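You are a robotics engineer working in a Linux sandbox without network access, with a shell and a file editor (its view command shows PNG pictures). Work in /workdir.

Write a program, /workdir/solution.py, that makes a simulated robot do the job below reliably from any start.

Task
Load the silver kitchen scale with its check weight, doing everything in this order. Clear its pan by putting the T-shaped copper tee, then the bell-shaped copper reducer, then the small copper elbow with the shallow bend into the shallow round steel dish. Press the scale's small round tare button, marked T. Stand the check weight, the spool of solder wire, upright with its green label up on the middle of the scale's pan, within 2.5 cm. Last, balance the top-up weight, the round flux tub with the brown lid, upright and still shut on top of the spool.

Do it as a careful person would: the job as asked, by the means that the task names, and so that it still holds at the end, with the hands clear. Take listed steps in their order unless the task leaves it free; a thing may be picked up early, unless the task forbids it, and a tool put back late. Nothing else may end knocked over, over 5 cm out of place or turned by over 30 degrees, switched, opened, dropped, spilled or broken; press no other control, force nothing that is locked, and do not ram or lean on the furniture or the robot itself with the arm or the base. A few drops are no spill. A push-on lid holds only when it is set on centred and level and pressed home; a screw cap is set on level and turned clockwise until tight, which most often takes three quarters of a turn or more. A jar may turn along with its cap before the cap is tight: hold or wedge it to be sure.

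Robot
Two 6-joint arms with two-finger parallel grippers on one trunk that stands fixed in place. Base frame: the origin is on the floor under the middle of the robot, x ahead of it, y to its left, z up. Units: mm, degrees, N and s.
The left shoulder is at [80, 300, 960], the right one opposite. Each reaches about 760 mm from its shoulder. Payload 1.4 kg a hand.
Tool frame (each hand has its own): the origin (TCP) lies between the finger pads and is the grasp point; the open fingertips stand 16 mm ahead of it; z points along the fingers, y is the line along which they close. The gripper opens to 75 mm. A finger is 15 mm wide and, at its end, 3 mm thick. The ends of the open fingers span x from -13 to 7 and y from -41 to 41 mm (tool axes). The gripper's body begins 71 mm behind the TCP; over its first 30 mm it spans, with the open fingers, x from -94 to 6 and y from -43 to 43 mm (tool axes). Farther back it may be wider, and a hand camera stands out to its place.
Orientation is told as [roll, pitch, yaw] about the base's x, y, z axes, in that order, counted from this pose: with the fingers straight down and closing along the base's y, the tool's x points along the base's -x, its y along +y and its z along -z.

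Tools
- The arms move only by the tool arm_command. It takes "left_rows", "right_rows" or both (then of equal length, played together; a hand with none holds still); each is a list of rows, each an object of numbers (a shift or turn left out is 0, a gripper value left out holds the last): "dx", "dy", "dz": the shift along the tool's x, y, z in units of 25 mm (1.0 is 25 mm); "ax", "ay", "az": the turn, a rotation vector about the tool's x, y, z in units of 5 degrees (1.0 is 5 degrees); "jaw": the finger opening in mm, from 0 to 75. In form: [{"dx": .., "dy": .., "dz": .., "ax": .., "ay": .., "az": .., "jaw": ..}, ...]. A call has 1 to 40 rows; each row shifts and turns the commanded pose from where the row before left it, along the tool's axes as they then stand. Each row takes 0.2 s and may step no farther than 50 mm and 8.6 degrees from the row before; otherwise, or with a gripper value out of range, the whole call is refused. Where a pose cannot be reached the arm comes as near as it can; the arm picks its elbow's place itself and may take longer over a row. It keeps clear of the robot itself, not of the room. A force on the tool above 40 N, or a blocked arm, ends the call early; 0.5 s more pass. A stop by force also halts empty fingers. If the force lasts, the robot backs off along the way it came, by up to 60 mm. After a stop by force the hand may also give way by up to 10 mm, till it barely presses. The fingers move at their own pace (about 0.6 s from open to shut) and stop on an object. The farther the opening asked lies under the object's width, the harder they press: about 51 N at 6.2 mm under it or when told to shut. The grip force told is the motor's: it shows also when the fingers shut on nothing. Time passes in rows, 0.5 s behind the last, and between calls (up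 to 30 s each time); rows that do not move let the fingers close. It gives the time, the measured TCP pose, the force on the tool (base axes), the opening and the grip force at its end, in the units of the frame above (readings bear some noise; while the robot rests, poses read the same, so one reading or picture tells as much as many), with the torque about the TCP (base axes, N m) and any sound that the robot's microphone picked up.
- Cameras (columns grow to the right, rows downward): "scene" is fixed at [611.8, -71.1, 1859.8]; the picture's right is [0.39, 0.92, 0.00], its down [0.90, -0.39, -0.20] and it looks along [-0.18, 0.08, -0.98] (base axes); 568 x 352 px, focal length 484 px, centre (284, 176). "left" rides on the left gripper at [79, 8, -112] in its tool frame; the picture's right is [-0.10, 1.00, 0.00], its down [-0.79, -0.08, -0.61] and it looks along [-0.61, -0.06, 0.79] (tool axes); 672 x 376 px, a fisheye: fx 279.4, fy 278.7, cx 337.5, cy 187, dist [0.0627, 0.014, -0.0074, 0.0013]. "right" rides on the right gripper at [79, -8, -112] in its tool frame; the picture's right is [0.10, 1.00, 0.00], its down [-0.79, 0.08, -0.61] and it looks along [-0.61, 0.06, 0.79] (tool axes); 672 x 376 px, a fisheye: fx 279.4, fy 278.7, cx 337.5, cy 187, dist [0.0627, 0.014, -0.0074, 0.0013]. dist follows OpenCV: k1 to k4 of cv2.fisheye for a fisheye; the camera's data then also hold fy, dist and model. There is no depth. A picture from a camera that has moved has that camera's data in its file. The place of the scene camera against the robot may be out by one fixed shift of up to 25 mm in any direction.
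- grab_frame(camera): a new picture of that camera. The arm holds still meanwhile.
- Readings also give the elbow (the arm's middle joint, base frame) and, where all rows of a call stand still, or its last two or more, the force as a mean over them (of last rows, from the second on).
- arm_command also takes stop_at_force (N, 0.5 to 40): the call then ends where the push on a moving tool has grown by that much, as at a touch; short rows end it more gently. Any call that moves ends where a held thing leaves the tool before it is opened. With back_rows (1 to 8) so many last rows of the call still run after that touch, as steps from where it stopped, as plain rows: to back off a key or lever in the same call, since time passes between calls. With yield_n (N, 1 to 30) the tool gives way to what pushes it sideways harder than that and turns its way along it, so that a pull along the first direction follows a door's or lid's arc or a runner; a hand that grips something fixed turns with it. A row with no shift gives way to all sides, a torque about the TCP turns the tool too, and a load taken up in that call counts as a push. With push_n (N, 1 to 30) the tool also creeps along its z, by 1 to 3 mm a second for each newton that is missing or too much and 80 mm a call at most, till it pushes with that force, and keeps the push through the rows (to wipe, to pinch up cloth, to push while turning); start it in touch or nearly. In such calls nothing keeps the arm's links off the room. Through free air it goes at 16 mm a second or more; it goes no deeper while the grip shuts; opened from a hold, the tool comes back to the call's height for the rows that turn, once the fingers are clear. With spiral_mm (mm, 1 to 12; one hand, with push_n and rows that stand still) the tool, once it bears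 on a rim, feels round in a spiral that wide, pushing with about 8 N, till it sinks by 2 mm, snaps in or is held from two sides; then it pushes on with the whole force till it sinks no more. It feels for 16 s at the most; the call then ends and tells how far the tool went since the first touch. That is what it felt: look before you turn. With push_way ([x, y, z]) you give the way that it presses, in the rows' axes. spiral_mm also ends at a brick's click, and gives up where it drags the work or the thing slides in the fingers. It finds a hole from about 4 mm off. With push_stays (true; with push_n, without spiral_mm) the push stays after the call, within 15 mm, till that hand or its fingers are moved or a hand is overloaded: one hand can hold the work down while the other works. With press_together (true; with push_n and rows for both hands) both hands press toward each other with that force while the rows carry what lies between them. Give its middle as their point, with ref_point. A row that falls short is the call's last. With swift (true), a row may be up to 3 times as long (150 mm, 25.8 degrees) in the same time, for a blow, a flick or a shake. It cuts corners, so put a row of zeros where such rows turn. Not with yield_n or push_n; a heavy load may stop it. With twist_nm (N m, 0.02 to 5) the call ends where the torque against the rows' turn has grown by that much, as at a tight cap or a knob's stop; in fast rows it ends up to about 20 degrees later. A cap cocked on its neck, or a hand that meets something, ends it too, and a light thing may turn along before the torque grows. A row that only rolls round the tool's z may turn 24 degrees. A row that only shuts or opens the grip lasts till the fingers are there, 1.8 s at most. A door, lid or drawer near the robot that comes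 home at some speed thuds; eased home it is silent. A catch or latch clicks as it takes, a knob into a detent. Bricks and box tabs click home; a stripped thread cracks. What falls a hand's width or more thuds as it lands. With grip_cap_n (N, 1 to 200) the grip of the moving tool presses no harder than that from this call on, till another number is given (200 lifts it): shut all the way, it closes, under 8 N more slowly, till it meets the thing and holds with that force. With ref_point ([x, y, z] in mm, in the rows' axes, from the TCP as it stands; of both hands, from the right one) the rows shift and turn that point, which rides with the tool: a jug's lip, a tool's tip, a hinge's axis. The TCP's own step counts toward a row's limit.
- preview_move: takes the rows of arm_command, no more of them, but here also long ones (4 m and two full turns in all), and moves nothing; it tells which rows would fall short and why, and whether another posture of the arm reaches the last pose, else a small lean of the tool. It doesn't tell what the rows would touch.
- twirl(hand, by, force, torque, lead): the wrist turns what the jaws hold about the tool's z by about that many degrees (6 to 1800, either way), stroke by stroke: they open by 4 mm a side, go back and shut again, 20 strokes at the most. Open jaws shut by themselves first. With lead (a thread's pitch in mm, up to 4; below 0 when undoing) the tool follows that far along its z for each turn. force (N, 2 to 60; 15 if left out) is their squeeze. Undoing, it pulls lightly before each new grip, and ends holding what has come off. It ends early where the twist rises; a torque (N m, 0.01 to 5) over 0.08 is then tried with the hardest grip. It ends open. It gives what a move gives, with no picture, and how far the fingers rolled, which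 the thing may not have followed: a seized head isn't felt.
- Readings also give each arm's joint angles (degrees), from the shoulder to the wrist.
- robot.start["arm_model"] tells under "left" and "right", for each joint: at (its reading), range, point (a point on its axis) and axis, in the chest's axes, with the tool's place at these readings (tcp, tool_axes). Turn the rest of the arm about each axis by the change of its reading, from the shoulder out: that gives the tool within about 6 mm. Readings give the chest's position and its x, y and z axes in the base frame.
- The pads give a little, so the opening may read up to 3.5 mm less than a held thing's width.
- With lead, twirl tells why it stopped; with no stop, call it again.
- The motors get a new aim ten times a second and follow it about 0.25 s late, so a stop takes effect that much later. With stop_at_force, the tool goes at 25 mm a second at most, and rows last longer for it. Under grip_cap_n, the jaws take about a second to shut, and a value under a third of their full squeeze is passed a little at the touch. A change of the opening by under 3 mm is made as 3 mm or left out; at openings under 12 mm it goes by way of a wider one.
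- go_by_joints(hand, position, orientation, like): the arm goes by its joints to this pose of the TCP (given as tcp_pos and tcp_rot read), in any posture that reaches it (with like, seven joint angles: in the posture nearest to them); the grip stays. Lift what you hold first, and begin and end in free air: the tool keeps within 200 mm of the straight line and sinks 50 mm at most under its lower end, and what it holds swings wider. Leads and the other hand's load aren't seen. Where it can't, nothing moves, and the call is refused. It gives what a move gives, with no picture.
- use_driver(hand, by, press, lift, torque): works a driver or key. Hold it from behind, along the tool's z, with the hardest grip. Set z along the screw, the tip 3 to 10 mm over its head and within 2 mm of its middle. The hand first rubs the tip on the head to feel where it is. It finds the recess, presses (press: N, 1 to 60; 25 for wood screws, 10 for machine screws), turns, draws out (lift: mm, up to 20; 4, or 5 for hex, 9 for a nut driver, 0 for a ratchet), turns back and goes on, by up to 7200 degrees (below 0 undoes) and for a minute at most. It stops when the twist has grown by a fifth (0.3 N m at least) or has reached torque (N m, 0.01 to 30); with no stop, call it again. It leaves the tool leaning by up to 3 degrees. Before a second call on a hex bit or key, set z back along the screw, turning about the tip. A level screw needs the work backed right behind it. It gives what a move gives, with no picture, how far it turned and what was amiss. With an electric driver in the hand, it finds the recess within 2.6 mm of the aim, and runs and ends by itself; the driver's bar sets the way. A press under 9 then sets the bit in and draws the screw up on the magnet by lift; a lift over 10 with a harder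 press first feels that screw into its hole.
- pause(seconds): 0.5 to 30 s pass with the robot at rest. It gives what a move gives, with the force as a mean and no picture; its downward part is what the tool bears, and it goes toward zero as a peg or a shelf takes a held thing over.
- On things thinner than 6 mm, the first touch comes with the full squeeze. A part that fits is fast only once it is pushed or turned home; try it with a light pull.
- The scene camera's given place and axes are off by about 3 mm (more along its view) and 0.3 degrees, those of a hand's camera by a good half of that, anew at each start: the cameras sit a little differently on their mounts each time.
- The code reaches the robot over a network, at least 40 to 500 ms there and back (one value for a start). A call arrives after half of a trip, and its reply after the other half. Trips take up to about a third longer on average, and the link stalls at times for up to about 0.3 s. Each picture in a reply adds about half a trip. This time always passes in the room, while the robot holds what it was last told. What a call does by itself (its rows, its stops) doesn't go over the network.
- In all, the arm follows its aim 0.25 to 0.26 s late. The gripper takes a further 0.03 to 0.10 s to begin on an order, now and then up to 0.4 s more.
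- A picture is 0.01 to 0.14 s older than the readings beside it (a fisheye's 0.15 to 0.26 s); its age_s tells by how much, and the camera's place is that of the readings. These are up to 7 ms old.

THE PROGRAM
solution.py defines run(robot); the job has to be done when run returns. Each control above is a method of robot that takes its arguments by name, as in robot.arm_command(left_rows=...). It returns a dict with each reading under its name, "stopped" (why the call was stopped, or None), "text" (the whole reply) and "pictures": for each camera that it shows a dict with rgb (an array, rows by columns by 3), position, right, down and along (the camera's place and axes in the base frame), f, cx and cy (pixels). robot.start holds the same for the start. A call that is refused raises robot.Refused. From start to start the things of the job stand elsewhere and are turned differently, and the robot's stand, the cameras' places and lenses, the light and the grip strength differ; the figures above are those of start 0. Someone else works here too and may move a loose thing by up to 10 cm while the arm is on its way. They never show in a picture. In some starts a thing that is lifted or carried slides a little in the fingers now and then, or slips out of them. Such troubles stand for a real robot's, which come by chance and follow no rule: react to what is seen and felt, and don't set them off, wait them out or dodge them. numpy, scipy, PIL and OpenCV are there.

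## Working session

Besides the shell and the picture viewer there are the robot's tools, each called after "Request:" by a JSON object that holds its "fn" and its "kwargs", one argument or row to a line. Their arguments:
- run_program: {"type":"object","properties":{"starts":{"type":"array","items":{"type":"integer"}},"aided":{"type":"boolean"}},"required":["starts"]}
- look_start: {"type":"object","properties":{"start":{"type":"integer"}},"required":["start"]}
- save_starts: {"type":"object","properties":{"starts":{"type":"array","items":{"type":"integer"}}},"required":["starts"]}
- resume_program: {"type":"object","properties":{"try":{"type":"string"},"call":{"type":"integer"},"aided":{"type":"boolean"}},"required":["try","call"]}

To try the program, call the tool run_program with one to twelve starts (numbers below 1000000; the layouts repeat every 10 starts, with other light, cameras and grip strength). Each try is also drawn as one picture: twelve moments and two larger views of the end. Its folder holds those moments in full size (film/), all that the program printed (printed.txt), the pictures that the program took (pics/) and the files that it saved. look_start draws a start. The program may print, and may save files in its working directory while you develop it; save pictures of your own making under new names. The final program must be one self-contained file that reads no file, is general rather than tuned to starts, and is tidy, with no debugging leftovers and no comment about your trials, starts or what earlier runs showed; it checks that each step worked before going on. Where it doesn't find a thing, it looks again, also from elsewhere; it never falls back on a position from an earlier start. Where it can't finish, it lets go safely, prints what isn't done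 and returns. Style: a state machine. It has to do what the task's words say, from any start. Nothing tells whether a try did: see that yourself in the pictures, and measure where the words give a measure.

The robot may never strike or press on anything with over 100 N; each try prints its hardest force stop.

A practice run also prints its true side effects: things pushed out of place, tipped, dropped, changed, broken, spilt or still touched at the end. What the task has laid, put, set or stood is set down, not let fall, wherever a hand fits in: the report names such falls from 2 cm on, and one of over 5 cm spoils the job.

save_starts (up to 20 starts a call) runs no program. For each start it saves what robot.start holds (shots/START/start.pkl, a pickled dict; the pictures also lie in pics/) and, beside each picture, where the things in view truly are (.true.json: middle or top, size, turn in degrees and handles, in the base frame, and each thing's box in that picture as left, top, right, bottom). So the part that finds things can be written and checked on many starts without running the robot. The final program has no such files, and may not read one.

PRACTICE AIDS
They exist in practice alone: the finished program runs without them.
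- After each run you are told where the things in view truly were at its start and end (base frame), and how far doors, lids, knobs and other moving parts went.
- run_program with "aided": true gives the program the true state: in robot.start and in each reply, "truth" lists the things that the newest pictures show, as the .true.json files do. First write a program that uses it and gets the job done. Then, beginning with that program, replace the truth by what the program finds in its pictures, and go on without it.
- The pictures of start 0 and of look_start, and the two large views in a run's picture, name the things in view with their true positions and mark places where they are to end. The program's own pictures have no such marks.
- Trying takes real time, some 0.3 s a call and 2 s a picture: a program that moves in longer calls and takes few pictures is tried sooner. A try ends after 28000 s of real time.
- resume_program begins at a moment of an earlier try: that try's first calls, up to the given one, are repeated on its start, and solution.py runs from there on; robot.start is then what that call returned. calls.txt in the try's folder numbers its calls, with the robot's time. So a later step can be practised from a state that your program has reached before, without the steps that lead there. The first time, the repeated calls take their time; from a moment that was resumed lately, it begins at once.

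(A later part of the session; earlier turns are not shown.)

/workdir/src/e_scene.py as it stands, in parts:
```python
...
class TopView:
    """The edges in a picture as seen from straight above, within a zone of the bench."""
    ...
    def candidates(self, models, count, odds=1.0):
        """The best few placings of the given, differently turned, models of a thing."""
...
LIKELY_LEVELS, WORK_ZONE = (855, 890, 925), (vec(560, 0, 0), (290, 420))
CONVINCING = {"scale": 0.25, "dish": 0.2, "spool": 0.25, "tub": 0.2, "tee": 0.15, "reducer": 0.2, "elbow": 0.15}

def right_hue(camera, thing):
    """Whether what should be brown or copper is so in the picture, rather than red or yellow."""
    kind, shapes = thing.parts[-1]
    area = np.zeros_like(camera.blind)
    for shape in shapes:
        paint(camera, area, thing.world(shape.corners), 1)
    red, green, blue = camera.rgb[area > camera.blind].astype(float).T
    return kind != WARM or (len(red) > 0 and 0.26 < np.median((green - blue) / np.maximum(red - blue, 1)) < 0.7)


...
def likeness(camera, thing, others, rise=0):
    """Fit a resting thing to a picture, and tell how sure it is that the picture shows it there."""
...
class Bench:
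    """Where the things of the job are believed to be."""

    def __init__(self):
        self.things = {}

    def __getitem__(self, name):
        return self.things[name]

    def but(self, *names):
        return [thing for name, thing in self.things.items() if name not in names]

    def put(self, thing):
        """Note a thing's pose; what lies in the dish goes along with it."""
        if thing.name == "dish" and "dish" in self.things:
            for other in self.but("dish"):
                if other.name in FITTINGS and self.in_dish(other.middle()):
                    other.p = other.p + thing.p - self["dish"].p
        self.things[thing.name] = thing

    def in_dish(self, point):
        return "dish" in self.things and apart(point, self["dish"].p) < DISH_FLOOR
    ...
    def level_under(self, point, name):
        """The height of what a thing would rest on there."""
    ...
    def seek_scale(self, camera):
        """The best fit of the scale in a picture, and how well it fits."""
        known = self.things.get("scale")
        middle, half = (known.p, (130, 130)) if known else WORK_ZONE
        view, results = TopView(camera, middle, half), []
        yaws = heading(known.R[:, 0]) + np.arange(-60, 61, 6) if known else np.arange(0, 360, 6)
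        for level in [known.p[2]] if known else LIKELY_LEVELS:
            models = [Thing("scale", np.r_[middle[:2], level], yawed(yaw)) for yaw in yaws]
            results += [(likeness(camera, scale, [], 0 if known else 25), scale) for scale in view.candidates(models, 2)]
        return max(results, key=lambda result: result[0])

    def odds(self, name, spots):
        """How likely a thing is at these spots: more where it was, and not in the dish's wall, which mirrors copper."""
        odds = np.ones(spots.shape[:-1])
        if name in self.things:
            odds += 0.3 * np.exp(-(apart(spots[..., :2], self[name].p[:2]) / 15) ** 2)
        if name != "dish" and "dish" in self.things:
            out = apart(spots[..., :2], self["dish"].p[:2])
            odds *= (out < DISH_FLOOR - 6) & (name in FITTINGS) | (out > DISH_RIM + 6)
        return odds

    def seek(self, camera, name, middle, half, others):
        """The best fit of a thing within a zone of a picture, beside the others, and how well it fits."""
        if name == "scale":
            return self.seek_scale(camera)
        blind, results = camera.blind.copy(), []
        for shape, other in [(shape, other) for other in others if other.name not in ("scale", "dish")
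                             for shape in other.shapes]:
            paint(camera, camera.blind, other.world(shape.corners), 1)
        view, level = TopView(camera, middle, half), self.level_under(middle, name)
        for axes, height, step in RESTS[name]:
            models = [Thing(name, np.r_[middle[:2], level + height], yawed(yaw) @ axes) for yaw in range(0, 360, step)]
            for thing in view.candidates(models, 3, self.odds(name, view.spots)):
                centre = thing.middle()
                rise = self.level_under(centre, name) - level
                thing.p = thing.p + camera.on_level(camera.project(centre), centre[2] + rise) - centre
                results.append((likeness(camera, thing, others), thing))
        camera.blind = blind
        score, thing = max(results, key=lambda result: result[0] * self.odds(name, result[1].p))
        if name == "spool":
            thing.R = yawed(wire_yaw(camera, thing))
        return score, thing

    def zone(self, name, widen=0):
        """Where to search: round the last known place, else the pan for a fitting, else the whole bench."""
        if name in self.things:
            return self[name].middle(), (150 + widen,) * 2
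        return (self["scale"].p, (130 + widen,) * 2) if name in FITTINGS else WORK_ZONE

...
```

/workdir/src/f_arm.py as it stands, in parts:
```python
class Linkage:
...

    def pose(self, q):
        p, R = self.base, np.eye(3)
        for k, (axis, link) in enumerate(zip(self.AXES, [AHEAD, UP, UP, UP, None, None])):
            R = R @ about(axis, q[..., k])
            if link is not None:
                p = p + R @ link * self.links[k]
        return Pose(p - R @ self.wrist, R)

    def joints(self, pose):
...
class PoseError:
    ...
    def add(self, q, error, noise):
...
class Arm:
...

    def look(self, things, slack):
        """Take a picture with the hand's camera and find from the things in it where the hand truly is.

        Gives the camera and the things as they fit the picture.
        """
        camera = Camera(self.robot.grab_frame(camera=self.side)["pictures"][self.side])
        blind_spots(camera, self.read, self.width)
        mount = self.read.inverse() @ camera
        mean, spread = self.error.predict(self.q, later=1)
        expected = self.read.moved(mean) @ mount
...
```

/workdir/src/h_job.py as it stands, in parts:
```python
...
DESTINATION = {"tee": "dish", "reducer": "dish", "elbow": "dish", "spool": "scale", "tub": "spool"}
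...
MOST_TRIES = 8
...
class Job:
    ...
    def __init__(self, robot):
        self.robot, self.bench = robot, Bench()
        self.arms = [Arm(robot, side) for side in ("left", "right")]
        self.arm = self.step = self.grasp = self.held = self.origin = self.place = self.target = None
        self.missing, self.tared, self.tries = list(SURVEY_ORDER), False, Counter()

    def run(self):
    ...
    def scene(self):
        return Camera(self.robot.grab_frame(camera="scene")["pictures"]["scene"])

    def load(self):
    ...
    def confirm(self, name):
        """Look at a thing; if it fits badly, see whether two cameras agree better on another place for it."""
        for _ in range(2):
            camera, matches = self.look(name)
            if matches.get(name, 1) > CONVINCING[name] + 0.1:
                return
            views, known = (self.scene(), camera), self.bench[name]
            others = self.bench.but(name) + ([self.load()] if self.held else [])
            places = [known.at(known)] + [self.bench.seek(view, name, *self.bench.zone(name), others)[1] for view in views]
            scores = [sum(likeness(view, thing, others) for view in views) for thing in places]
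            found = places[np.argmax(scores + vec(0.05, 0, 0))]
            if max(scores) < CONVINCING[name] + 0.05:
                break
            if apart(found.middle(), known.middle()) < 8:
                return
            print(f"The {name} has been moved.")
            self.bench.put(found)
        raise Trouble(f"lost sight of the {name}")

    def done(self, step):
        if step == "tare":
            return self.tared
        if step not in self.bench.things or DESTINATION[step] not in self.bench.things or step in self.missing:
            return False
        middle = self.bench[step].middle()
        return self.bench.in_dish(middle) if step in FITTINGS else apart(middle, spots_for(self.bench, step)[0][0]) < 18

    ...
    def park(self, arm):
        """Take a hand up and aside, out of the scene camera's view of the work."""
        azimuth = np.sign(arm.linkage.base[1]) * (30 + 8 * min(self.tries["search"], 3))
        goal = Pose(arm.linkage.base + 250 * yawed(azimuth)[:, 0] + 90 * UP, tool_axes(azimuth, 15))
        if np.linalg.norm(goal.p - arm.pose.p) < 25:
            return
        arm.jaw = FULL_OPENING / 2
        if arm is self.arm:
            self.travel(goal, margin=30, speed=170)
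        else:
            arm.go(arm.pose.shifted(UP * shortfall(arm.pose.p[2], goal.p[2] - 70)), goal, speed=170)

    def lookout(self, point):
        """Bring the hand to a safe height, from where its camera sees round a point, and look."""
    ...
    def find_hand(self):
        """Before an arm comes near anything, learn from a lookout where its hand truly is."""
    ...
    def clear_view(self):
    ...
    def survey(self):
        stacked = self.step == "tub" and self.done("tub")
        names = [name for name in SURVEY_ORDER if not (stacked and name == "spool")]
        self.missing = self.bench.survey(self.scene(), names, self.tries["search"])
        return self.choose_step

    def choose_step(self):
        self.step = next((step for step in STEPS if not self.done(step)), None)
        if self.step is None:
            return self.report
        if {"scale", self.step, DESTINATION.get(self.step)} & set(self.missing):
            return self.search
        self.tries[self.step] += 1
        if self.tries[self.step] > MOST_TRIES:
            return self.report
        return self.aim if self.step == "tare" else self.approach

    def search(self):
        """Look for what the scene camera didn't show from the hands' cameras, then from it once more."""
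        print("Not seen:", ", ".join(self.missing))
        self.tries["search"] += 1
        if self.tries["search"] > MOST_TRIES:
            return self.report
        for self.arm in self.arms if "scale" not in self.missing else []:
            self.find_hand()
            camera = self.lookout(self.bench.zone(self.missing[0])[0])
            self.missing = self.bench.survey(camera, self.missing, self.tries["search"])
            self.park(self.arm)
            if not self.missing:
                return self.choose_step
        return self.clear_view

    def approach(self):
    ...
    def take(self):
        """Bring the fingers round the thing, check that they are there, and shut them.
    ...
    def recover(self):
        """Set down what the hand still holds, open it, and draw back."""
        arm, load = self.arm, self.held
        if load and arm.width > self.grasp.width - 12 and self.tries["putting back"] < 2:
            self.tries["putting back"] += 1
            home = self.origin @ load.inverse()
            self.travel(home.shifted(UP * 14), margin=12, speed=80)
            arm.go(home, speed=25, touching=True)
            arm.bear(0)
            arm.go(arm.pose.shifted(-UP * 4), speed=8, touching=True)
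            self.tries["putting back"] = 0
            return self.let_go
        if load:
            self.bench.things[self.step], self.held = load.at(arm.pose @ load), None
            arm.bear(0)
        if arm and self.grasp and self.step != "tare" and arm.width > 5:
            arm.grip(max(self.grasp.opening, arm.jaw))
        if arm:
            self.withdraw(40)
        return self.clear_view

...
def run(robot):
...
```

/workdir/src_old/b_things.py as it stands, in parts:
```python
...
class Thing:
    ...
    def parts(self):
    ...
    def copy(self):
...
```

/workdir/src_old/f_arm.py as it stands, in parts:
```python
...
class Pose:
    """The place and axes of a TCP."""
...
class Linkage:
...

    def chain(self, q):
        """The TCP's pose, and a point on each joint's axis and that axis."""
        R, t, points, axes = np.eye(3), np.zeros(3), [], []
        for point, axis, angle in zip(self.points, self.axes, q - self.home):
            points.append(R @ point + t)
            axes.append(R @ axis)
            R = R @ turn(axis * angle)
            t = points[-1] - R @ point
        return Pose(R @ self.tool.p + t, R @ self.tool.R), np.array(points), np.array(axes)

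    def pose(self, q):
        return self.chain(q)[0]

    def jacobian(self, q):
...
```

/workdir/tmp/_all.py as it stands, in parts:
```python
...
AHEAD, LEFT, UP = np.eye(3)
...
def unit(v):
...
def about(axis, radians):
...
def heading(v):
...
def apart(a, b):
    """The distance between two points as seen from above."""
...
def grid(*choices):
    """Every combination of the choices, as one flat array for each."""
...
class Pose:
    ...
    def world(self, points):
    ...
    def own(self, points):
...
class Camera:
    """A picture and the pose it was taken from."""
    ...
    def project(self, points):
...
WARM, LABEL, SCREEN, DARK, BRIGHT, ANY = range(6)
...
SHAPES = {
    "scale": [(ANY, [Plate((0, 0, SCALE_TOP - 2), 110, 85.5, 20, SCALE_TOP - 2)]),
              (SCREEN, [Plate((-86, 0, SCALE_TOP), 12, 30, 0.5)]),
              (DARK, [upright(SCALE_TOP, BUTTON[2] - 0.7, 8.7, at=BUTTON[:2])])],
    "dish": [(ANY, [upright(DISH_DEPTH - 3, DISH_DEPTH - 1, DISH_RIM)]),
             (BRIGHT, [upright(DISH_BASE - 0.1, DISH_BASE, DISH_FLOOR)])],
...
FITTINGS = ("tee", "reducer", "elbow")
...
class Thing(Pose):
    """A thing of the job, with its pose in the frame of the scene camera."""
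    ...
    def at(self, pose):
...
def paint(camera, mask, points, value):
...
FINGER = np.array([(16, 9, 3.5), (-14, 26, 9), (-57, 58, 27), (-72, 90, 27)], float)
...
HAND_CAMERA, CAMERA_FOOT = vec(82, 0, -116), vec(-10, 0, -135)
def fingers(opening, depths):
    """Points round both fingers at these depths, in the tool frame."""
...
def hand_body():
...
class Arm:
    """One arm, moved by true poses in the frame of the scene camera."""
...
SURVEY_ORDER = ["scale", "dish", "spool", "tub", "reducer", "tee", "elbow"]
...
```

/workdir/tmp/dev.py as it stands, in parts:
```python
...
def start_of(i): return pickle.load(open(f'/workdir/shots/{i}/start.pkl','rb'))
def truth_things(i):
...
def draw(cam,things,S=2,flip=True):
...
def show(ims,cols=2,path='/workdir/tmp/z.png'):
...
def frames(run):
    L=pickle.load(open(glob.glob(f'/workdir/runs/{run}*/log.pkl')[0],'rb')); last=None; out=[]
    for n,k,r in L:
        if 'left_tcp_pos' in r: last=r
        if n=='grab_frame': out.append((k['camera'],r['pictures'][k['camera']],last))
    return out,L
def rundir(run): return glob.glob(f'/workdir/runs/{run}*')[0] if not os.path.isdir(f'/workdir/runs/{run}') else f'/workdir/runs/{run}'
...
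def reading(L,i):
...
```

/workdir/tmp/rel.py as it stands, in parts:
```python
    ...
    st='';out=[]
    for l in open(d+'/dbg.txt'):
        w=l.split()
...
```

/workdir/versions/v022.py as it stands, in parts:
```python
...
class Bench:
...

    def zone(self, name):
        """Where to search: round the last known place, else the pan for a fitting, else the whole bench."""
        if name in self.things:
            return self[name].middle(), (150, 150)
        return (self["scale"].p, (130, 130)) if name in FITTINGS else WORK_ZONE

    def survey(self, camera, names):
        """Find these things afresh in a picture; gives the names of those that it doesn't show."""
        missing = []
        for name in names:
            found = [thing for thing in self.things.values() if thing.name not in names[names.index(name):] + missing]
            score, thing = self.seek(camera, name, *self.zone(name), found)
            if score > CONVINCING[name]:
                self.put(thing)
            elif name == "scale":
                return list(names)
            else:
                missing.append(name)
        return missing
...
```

```bash
cd /workdir; cp -r src versions/src_031; python3 - <<'E'
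import re
def sub(path, old, new):
    s=open(path).read(); assert s.count(old)==1,(path,old,s.count(old)); open(path,'w').write(s.replace(old,new))
F='src/f_arm.py'
sub(F,'''    def pose(self, q):
        p, R = self.base, np.eye(3)
        for k, (axis, link) in enumerate(zip(self.AXES, [AHEAD, UP, UP, UP, None, None])):
            R = R @ about(axis, q[..., k])
            if link is not None:
                p = p + R @ link * self.links[k]
        return Pose(p - R @ self.wrist, R)
''','''    def chain(self, q):
        """The joints' places from the base to the wrist, and the tool's axes."""
        places, R = [self.base], np.eye(3)
        for k, (axis, link) in enumerate(zip(self.AXES, [AHEAD, UP, UP, UP, None, None])):
            R = R @ about(axis, q[..., k])
            if link is not None:
                places.append(places[-1] + R @ link * self.links[k])
        return places, R

    def pose(self, q):
        places, R = self.chain(q)
        return Pose(places[-1] - R @ self.wrist, R)
''')
sub(F,'''    def look(self, things, slack):
''','''    def hide_in(self, camera):
        """Mark where the arm fills the scene camera's picture."""
        hand, ball = self.pose, 48 * unit(np.column_stack(grid(*[(-1, 0, 1)] * 3)))
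        places = np.array(self.linkage.chain(self.q)[0]) + hand.p - self.read.p
        for link in zip(places, places[1:]):
            paint(camera, camera.blind, np.vstack([end + ball for end in link]), 1)
        for piece in (fingers(self.width, FINGER[:, 0]).reshape(-1, 3), np.vstack([hand_body(), HAND_CAMERA + ball / 2])):
            paint(camera, camera.blind, hand.world(piece), 1)

    def look(self, things, slack):
''')
S='src/e_scene.py'
sub(S,'''def right_hue(camera, thing):
    """Whether what should be brown or copper is so in the picture, rather than red or yellow."""
    kind, shapes = thing.parts[-1]
    area = np.zeros_like(camera.blind)
    for shape in shapes:
        paint(camera, area, thing.world(shape.corners), 1)
    red, green, blue = camera.rgb[area > camera.blind].astype(float).T
    return kind != WARM or (len(red) > 0 and 0.26 < np.median((green - blue) / np.maximum(red - blue, 1)) < 0.7)
''','''def right_colour(camera, thing):
    """How far, 0 to 1, what should be brown or copper is filled with that colour, rather than grey, red or yellow."""
    kind, shapes = thing.parts[-1]
    if kind != WARM:
        return 1.0
    area = np.zeros_like(camera.blind)
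    for shape in shapes:
        paint(camera, area, thing.world(shape.corners), 1)
    inside, around = area > camera.blind, cv2.dilate(area, np.ones((25, 25), np.uint8)) > area
    red, green, blue = camera.rgb[inside].astype(float).T
    if not (inside.any() and 0.26 < np.median((green - blue) / np.maximum(red - blue, 1)) < 0.7):
        return 0.0
    warmth = camera.cues[..., 0]
    return min(np.mean(warmth[inside] > np.percentile(warmth[around], 30) + 0.06) / 0.65, 1.0)
''')
sub(S,'right_hue(camera, thing)\n\n\ndef wire','right_colour(camera, thing)\n\n\ndef wire')
sub(S,'''    """Where the things of the job are believed to be."""

    def __init__(self):
        self.things = {}
''','''    """Where the things of the job are believed to be, and which of them are missing."""

    def __init__(self):
        self.things, self.missing = {}, set(SHAPES)
''')
sub(S,'''        self.things[thing.name] = thing
''','''        self.things[thing.name] = thing
        self.missing.discard(thing.name)
''')
s=open(S).read(); i=s.index('    def zone(self')
open(S,'w').write(s[:i]+'''    def zone(self, name):
        """Where to search: round the known place, or all over the bench for what is missing."""
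        return WORK_ZONE if name in self.missing else (self[name].middle(), (150, 150))

    def survey(self, camera, names, failures):
        """Find these things afresh in a picture, those in doubt last. With each failure the search asks less."""
        for name in sorted(names, key=lambda name: name in self.missing - {"scale", "dish"}):
            score, thing = self.seek(camera, name, *self.zone(name), self.but(name, *self.missing))
            if score > CONVINCING[name] + max(0.08 - 0.03 * failures, 0):
                self.put(thing)
            else:
                self.missing.add(name)
                if name == "scale":
                    return
''')
sub(S,'''        known = self.things.get("scale")
        middle, half = (known.p, (130, 130)) if known else WORK_ZONE
''','''        known = self.things.get("scale")
        middle, half = self.zone("scale")
''')
E
cat > tmp/t2.py <<'E'
from dev import *
def job(i):
    C=Camera(start_of(i)['pictures']['scene']); B=Bench(); sc={}
    seek=B.seek
    def s2(*a):
        r=seek(*a); sc[a[1]]=r[0]; return r
    B.seek=s2; t0=time.time()
    B.survey(C,SURVEY_ORDER,0); miss=set(B.missing); T={t.name:t for t in truth_things(i)}; sc['t']=(time.time()-t0)/100
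    if 'scale' in miss: return i,sc,{},miss
    s=B['scale']
    err={t.name:apart(s.own(t.p),T['scale'].own(T[t.name].p)) for t in B.but('scale')}; err['scale']=np.linalg.norm(s.p-T['scale'].p)/4
    err['yaw']=abs(heading(s.R[:,0])); 
    if 'tee' in B.things: err['teeyaw']=abs(heading(B['tee'].R[:,0]))/2+20*(B['tee'].R[2,2]<0)
    if 'spool' in B.things: err['wire']=abs(heading(B['spool'].R[:,0]))/2
    if len(sys.argv)>1:   # best false match, all things masked
        for n in ('tee','reducer','elbow','tub','spool'):
            r=seek(C,n,*WORK_ZONE,B.but()); sc['x'+n]=r[0]; sc['p'+n]=np.round(s.own(r[1].p))
    return i,sc,err,miss
if __name__=='__main__':
    import multiprocessing as mp
    cv2.setNumThreads(1)
    R=mp.Pool(2).map(job,list(range(20))+list(range(100,160)),1)
    for n in SURVEY_ORDER+['t']:
        v=sorted((round(r[1].get(n,0)*100),r[0]) for r in R); print(n,CONVINCING.get(n),v[:5],'median',v[len(v)//2][0])
        if 'x'+n in R[0][1]: print('   false',[(round(r[1]['x'+n]*100),r[0],r[1]['p'+n]) for r in sorted(R,key=lambda r:-r[1].get('x'+n,0))[:6]])
    for i,sc,err,miss in R:
        bad={k:round(v) for k,v in err.items() if v>7.5}
        if bad or miss: print(i,bad,miss,{k:round(v*100) for k,v in sc.items() if k[0]!='p'})
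E
cd tmp; time timeout 570 python3 t2.py x
```

```text
scale 0.25 [(40, 139), (46, 19), (48, 106), (49, 2), (49, 118)] median 61
dish 0.2 [(43, 103), (43, 157), (48, 133), (48, 135), (49, 13)] median 64
spool 0.25 [(42, 118), (47, 3), (47, 133), (48, 17), (49, 9)] median 57
   false [(39, 8, array([ 158., -209.,   -0.])), (37, 130, array([ 154., -207.,   -0.])), (34, 121, array([ 157., -209.,   -0.])), (34, 106, array([-186.,  313.,    0.])), (33, 152, array([ 154., -210.,   -0.])), (33, 109, array([ 154., -206.,   -0.]))]
tub 0.2 [(8, 101), (12, 131), (21, 123), (24, 113), (26, 121)] median 53
   false [(26, 121, array([-102.,  194.,    0.])), (26, 12, array([-111.,  184.,   -0.])), (24, 113, array([-101.,  187.,    0.])), (21, 123, array([-101.,  185.,   -0.])), (19, 140, array([-111.,  184.,   -0.])), (18, 101, array([-198.,  364.,    0.]))]
reducer 0.2 [(46, 1), (47, 3), (47, 103), (47, 133), (47, 157)] median 63
   false [(50, 123, array([-87., 193.,  -0.])), (47, 113, array([-101.,  205.,    0.])), (38, 121, array([-111.,  162.,   22.])), (32, 130, array([ 97., 392.,  22.])), (27, 144, array([-103.,  333.,   22.])), (26, 136, array([170., 345.,  22.]))]
tee 0.15 [(34, 1), (36, 103), (36, 133), (37, 157), (39, 158)] median 52
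   false [(40, 123, array([-80., 195.,  12.])), (39, 113, array([-80., 198.,  12.])), (33, 121, array([-79., 187.,  12.])), (32, 152, array([296., 129.,  12.])), (28, 130, array([ 94., 382.,  12.])), (26, 14, array([291., 130.,  12.]))]
elbow 0.15 [(0, 105), (0, 108), (0, 133), (0, 158), (6, 145)] median 62
   false [(50, 101, array([-94., 167.,   9.])), (45, 123, array([-74., 189.,   9.])), (40, 113, array([-116.,  205.,    9.])), (39, 121, array([-69., 196.,   9.])), (39, 12, array([ 140., -183.,    9.])), (39, 131, array([-88., 212.,   9.]))]
t None [(7, 19), (7, 100), (7, 102), (7, 103), (7, 108)] median 8
101 {} {'tub'} {'scale': 71, 'dish': 73, 'spool': 59, 'tub': 8, 'reducer': 62, 'tee': 58, 'elbow': 68, 't': 8, 'xtee': 21, 'xreducer': 20, 'xelbow': 50, 'xtub': 18, 'xspool': 30}
103 {'scale': 8} set() {'scale': 56, 'dish': 43, 'spool': 51, 'tub': 30, 'reducer': 47, 'tee': 36, 'elbow': 42, 't': 7, 'xtee': 0, 'xreducer': 0, 'xelbow': 0, 'xtub': 0, 'xspool': 18}
105 {} {'elbow'} {'scale': 63, 'dish': 61, 'spool': 60, 'tub': 51, 'reducer': 65, 'tee': 57, 'elbow': 0, 't': 8, 'xtee': 0, 'xreducer': 0, 'xelbow': 0, 'xtub': 0, 'xspool': 23}
108 {} {'elbow'} {'scale': 58, 'dish': 64, 'spool': 58, 'tub': 60, 'reducer': 62, 'tee': 55, 'elbow': 0, 't': 7, 'xtee': 0, 'xreducer': 24, 'xelbow': 0, 'xtub': 0, 'xspool': 32}
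113 {} {'tub'} {'scale': 63, 'dish': 54, 'spool': 49, 'tub': 24, 'reducer': 57, 'tee': 47, 'elbow': 54, 't': 7, 'xtee': 39, 'xreducer': 47, 'xelbow': 40, 'xtub': 24, 'xspool': 18}
120 {'dish': 9} set() {'scale': 50, 'dish': 63, 'spool': 61, 'tub': 57, 'reducer': 62, 'tee': 57, 'elbow': 66, 't': 7, 'xtee': 23, 'xreducer': 24, 'xelbow': 37, 'xtub': 4, 'xspool': 29}
121 {} {'tub'} {'scale': 59, 'dish': 64, 'spool': 61, 'tub': 26, 'reducer': 70, 'tee': 62, 'elbow': 72, 't': 8, 'xtee': 33, 'xreducer': 38, 'xelbow': 39, 'xtub': 26, 'xspool': 34}
123 {} {'tub'} {'scale': 64, 'dish': 50, 'spool': 50, 'tub': 21, 'reducer': 57, 'tee': 43, 'elbow': 48, 't': 8, 'xtee': 40, 'xreducer': 50, 'xelbow': 45, 'xtub': 21, 'xspool': 14}
131 {} {'tub'} {'scale': 70, 'dish': 56, 'spool': 58, 'tub': 12, 'reducer': 55, 'tee': 52, 'elbow': 60, 't': 8, 'xtee': 25, 'xreducer': 15, 'xelbow': 39, 'xtub': 12, 'xspool': 20}
133 {} {'elbow'} {'scale': 60, 'dish': 48, 'spool': 47, 'tub': 37, 'reducer': 47, 'tee': 36, 'elbow': 0, 't': 8, 'xtee': 0, 'xreducer': 0, 'xelbow': 0, 'xtub': 0, 'xspool': 19}
140 {'dish': 11, 'spool': 8, 'scale': 8} set() {'scale': 52, 'dish': 64, 'spool': 58, 'tub': 61, 'reducer': 69, 'tee': 61, 'elbow': 73, 't': 8, 'xtee': 23, 'xreducer': 6, 'xelbow': 35, 'xtub': 19, 'xspool': 30}
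145 {} {'elbow'} {'scale': 69, 'dish': 58, 'spool': 61, 'tub': 50, 'reducer': 60, 'tee': 58, 'elbow': 6, 't': 8, 'xtee': 14, 'xreducer': 14, 'xelbow': 6, 'xtub': 0, 'xspool': 23}
158 {} {'elbow'} {'scale': 60, 'dish': 51, 'spool': 53, 'tub': 49, 'reducer': 50, 'tee': 39, 'elbow': 0, 't': 8, 'xtee': 0, 'xreducer': 0, 'xelbow': 0, 'xtub': 0, 'xspool': 15}
real	6m24.329s
user	12m32.469s
sys	0m1.990s
```

```bash
cd /workdir; python3 - <<'E'
def sub(path, old, new):
    s=open(path).read(); assert s.count(old)==1,(path,old,s.count(old)); open(path,'w').write(s.replace(old,new))
S='src/e_scene.py'
sub(S,'''self.things, self.missing = {}, set(SHAPES)''','''self.things, self.missing, self.searches = {}, set(SHAPES), 0''')
sub(S,'''        """How likely a thing is at these spots: more where it was, and not in the dish's wall, which mirrors copper."""
        odds = np.ones(spots.shape[:-1])
        if name in self.things:
            odds += 0.3 * np.exp(-(apart(spots[..., :2], self[name].p[:2]) / 15) ** 2)
''','''        """How likely a thing is at these spots: more near where it was, and not in the dish's wall, which mirrors copper."""
        way = apart(spots[..., :2], self.things.get(name, self["scale"]).p[:2])
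        reach = (300 if name in self.things or name in FITTINGS else 600) + 60 * self.searches
        odds = np.exp(-(way / reach) ** 2) + 0.3 * np.exp(-(way / 15) ** 2) * (name not in self.missing)
''')
sub(S,'''                results.append((likeness(camera, thing, others), thing))
        camera.blind = blind
        score, thing = max(results, key=lambda result: result[0] * self.odds(name, result[1].p))
''','''                results.append((likeness(camera, thing, others) * self.odds(name, thing.p), thing))
        camera.blind = blind
        score, thing = max(results, key=lambda result: result[0])
''')
sub(S,'view.candidates(models, 3, self.odds(name, view.spots))','view.candidates(models, 6 if name in self.missing else 3, self.odds(name, view.spots))')
sub(S,'def survey(self, camera, names, failures):','def survey(self, camera, names):')
sub(S,'With each failure the search asks less.','Each new search asks less.')
sub(S,'0.03 * failures','0.03 * self.searches')
J='src/h_job.py'
sub(J,'self.missing, self.tared, self.tries = list(SURVEY_ORDER), False, Counter()','self.tared, self.tries = False, Counter()')
sub(J,'''        return Camera(self.robot.grab_frame(camera="scene")["pictures"]["scene"])
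''','''        camera = Camera(self.robot.grab_frame(camera="scene")["pictures"]["scene"])
        for arm in self.arms:
            arm.hide_in(camera)
        return camera
''')
sub(J,'''if step not in self.bench.things or DESTINATION[step] not in self.bench.things or step in self.missing:''','''if not {step, DESTINATION[step]} <= set(self.bench.things) or step in self.bench.missing:''')
sub(J,'min(self.tries["search"], 3)','min(self.bench.searches, 3)')
sub(J,'''        stacked = self.step == "tub" and self.done("tub")
        names = [name for name in SURVEY_ORDER if not (stacked and name == "spool")]
        self.missing = self.bench.survey(self.scene(), names, self.tries["search"])
        return self.choose_step
''','''        """Find all things in the scene camera's picture; the spool last, as the tub may hide it."""
        camera = self.scene()
        self.bench.survey(camera, [name for name in SURVEY_ORDER if name != "spool"])
        if not self.done("tub") and "scale" not in self.bench.missing:
            self.bench.survey(camera, ["spool"])
        return self.choose_step
''')
sub(J,'& set(self.missing):','& self.bench.missing:')
sub(J,'''        print("Not seen:", ", ".join(self.missing))
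        self.tries["search"] += 1
        if self.tries["search"] > MOST_TRIES:
            return self.report
        for self.arm in self.arms if "scale" not in self.missing else []:
            self.find_hand()
            camera = self.lookout(self.bench.zone(self.missing[0])[0])
            self.missing = self.bench.survey(camera, self.missing, self.tries["search"])
            self.park(self.arm)
            if not self.missing:
                return self.choose_step
        return self.clear_view
''','''        names = [name for name in SURVEY_ORDER if name in self.bench.missing]
        print("Not seen:", ", ".join(names))
        self.bench.searches += 1
        if self.bench.searches > MOST_TRIES:
            return self.report
        for self.arm in self.arms if "scale" not in names else []:
            self.find_hand()
            camera = self.lookout(self.bench.things.get(names[0], self.bench["scale"]).p)
            self.bench.survey(camera, [name for name in names if name in self.bench.missing])
            self.park(self.arm)
            if not self.bench.missing:
                return self.choose_step
        return self.clear_view
''')
sub(J,'''            self.bench.things[self.step], self.held = load.at(arm.pose @ load), None
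''','''            self.bench.things[self.step], self.held = load.at(arm.pose @ load), None
            self.bench.missing.add(self.step)
''')
E
grep -n "missing" src/h_job.py
```

```text
97:        if not {step, DESTINATION[step]} <= set(self.bench.things) or step in self.bench.missing:
174:        if not self.done("tub") and "scale" not in self.bench.missing:
182:        if {"scale", self.step, DESTINATION.get(self.step)} & self.bench.missing:
191:        names = [name for name in SURVEY_ORDER if name in self.bench.missing]
199:            self.bench.survey(camera, [name for name in names if name in self.bench.missing])
201:            if not self.bench.missing:
289:                raise Trouble(f"the {self.step} keeps missing its place")
341:            self.bench.missing.add(self.step)
```

```bash
cd /workdir; python3 - <<'E'
def sub(path, old, new):
    s=open(path).read(); assert s.count(old)==1,(path,old,s.count(old)); open(path,'w').write(s.replace(old,new))
S='src/e_scene.py'; J='src/h_job.py'; G='src/g_plan.py'
sub(S,'def seek(self, camera, name, middle, half, others):','def seek(self, camera, name, others):')
sub(S,'The best fit of a thing within a zone of a picture,','The best fit of a thing in a picture,')
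sub(S,'''        view, level = TopView(camera, middle, half), self.level_under(middle, name)
''','''        middle, half = self.zone(name)
        view, level = TopView(camera, middle, half), self.level_under(middle, name)
''')
sub(S,'self.seek(camera, name, *self.zone(name), self.but(name, *self.missing))','self.seek(camera, name, self.but(name, *self.missing))')
sub(J,'self.bench.seek(view, name, *self.bench.zone(name), others)[1]','self.bench.seek(view, name, others)[1]')
E
cat > tmp/t3.py <<'E'
# replay scene surveys of runs with the bench of the previous look; report jumps and weak scores
from dev import *
import re
class FakeRobot: pass
def job(run):
    L,K=load(run); out=run; fr=FakeRobot(); fr.start=L[0][2]; arms=[Arm(fr,s) for s in ('left','right')]
    dbg=open(rundir(run)+'/dbg.txt').read(); ims=[]
    surveys={int(m.group(2))+1:m.group(1) for m in re.finditer(r'^survey (\w+) \w+ call (\d+)',dbg,re.M)}
    lost={}
    for m in re.finditer(r'^(carry|lift|set_down) (\w+) .*\n(?:    .*\n)*recover \w+ \w+ call (\d+).*\n(?:    .*\n)*clear_view.*\n(?:    .*\n)*survey \w+ \w+ call (\d+)',dbg,re.M): lost[int(m.group(4))+1]=(m.group(2),int(m.group(3)))
    for i,(n,k,r) in enumerate(L):
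        prev=[j for j in K if j<i]
        if i not in surveys or not prev: continue
        if ONLY_LOST and i not in lost: continue
        B=Bench(); B.missing=set()
        for t in K[max(prev)][4]: B.things[t[0]]=Thing(*t)
        if i in lost:
            B.missing.add(lost[i][0]); rd=reading(L,lost[i][1]); side=K[max(prev)][1]; B[lost[i][0]].p[:2]=rd[side+'_tcp_pos'][:2]
        old={n:t.middle() for n,t in B.things.items()}; sc={}; seek=B.seek
        def s2(*a):
            r=seek(*a); sc[a[1]]=r[0]; return r
        B.seek=s2
        c=Camera(r['pictures']['scene'])
        for a in arms: a.take(reading(L,i)); a.hide_in(c)
        B.survey(c,[n for n in SURVEY_ORDER if n!='spool'])
        if apart(B['tub'].p,B['spool'].p)>18: B.survey(c,['spool'])
        out+=f'\n  {i} {lost.get(i,[""])[0]} '+' '.join(f'{n[:3]}{s*100:.0f}'+(f'(d{apart(old[n],B[n].middle()):.0f})' if apart(old[n],B[n].middle())>5 else '') for n,s in sc.items())+(str(B.missing) if B.missing else '')
        if i in lost:
            im=draw(c,B.but(*B.missing),3); u,v=np.int32(c.project((B['scale'].p+B['dish'].p)/2)*3); im=im[max(v-170,0):v+170,max(u-210,0):u+210].copy()
            cv2.putText(im,f'{run[-3:]} {i} {lost[i][0]} {sc[lost[i][0]]:.2f}',(3,14),0,.5,(255,255,0)); ims.append(im)
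    print(out,flush=True); return ims
ONLY_LOST=sys.argv[1]=='L'
if __name__=='__main__':
    import multiprocessing as mp
    cv2.setNumThreads(1); ims=sum(mp.Pool(2).map(job,sys.argv[1+ONLY_LOST:],1),[])
    for k in range(0,len(ims),12): show(ims[k:k+12],4,f'/workdir/tmp/z{k//12}.png')
E
cd tmp; time timeout 570 python3 t3.py L $(cd ../runs; ls -d 030_* 031_start403 031_start419 029_start208 028_start206)
```

```text
028_start206
  93 spool sca48 dis74 tub80 red75 tee44(d7) elb54 spo54(d68)
030_start300
  19 tee sca67 dis78 tub77 red76 elb74 tee52(d6) spo72
029_start208
  17 tee sca64 dis85 tub69 red76 elb77 tee53(d31) spo73
  29 tee sca64 dis84 tub69 red77 elb79 tee52(d29) spo73
  42 tee sca64 dis85 tub69 red77 elb78 tee53(d31) spo74
030_start302
  19 tee sca56 dis89 tub73 red93 elb85 tee53(d13) spo68
  56 reducer sca56 dis89 tub73 tee57 elb72(d12) red52(d77) spo68
  88 elbow sca56 dis79 tub73 red47(d9) tee49 elb54(d23) spo68
030_start301
  19 tee sca67 dis77 tub72 red71 elb78 tee53(d46) spo71
  33 reducer sca65 dis77 tub72 tee72 elb79 red60(d14) spo71
  72 elbow sca63 dis82 tub72 red95 tee73 elb59(d34) spo70
  100 spool sca65 dis81 tub72 red96 tee71 elb76 spo42(d43)
  145 tub sca64 dis81 red95 tee71 elb76 tub55(d15) spo67
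030_start303
  19 tee sca62 dis63 tub72 red61 elb69 tee44(d24) spo66
030_start306
  19 tee sca67 dis91 tub70 red87 elb76 tee47(d22) spo72
  48 tee sca68 dis81(d11) tub72 red87 elb76 tee51(d23) spo72
031_start403
  39 reducer sca47 dis83 tub74 tee60 elb80 red68(d17) spo71
  53 reducer sca50 dis82 tub74 tee62 elb78 red37(d170) spo72
031_start419
  37 reducer sca63 dis78 tub62 tee63 elb79 red57(d9) spo66
030_start307
  19 tee sca62 dis79 tub69 red79 elb78 tee48(d11) spo76
  93 reducer sca57 dis75 tub68 tee48 elb77 red61(d6) spo76
  126 elbow sca57 dis74 tub69 red74 tee53 elb54(d63) spo75
  152 spool sca57 dis74 tub68 red71 tee54 elb72 spo43(d28)
  222 tub sca57 dis73 red70 tee53 elb72 tub0 spo75{'tub'}
real	0m21.549s
user	0m40.192s
sys	0m0.756s
```

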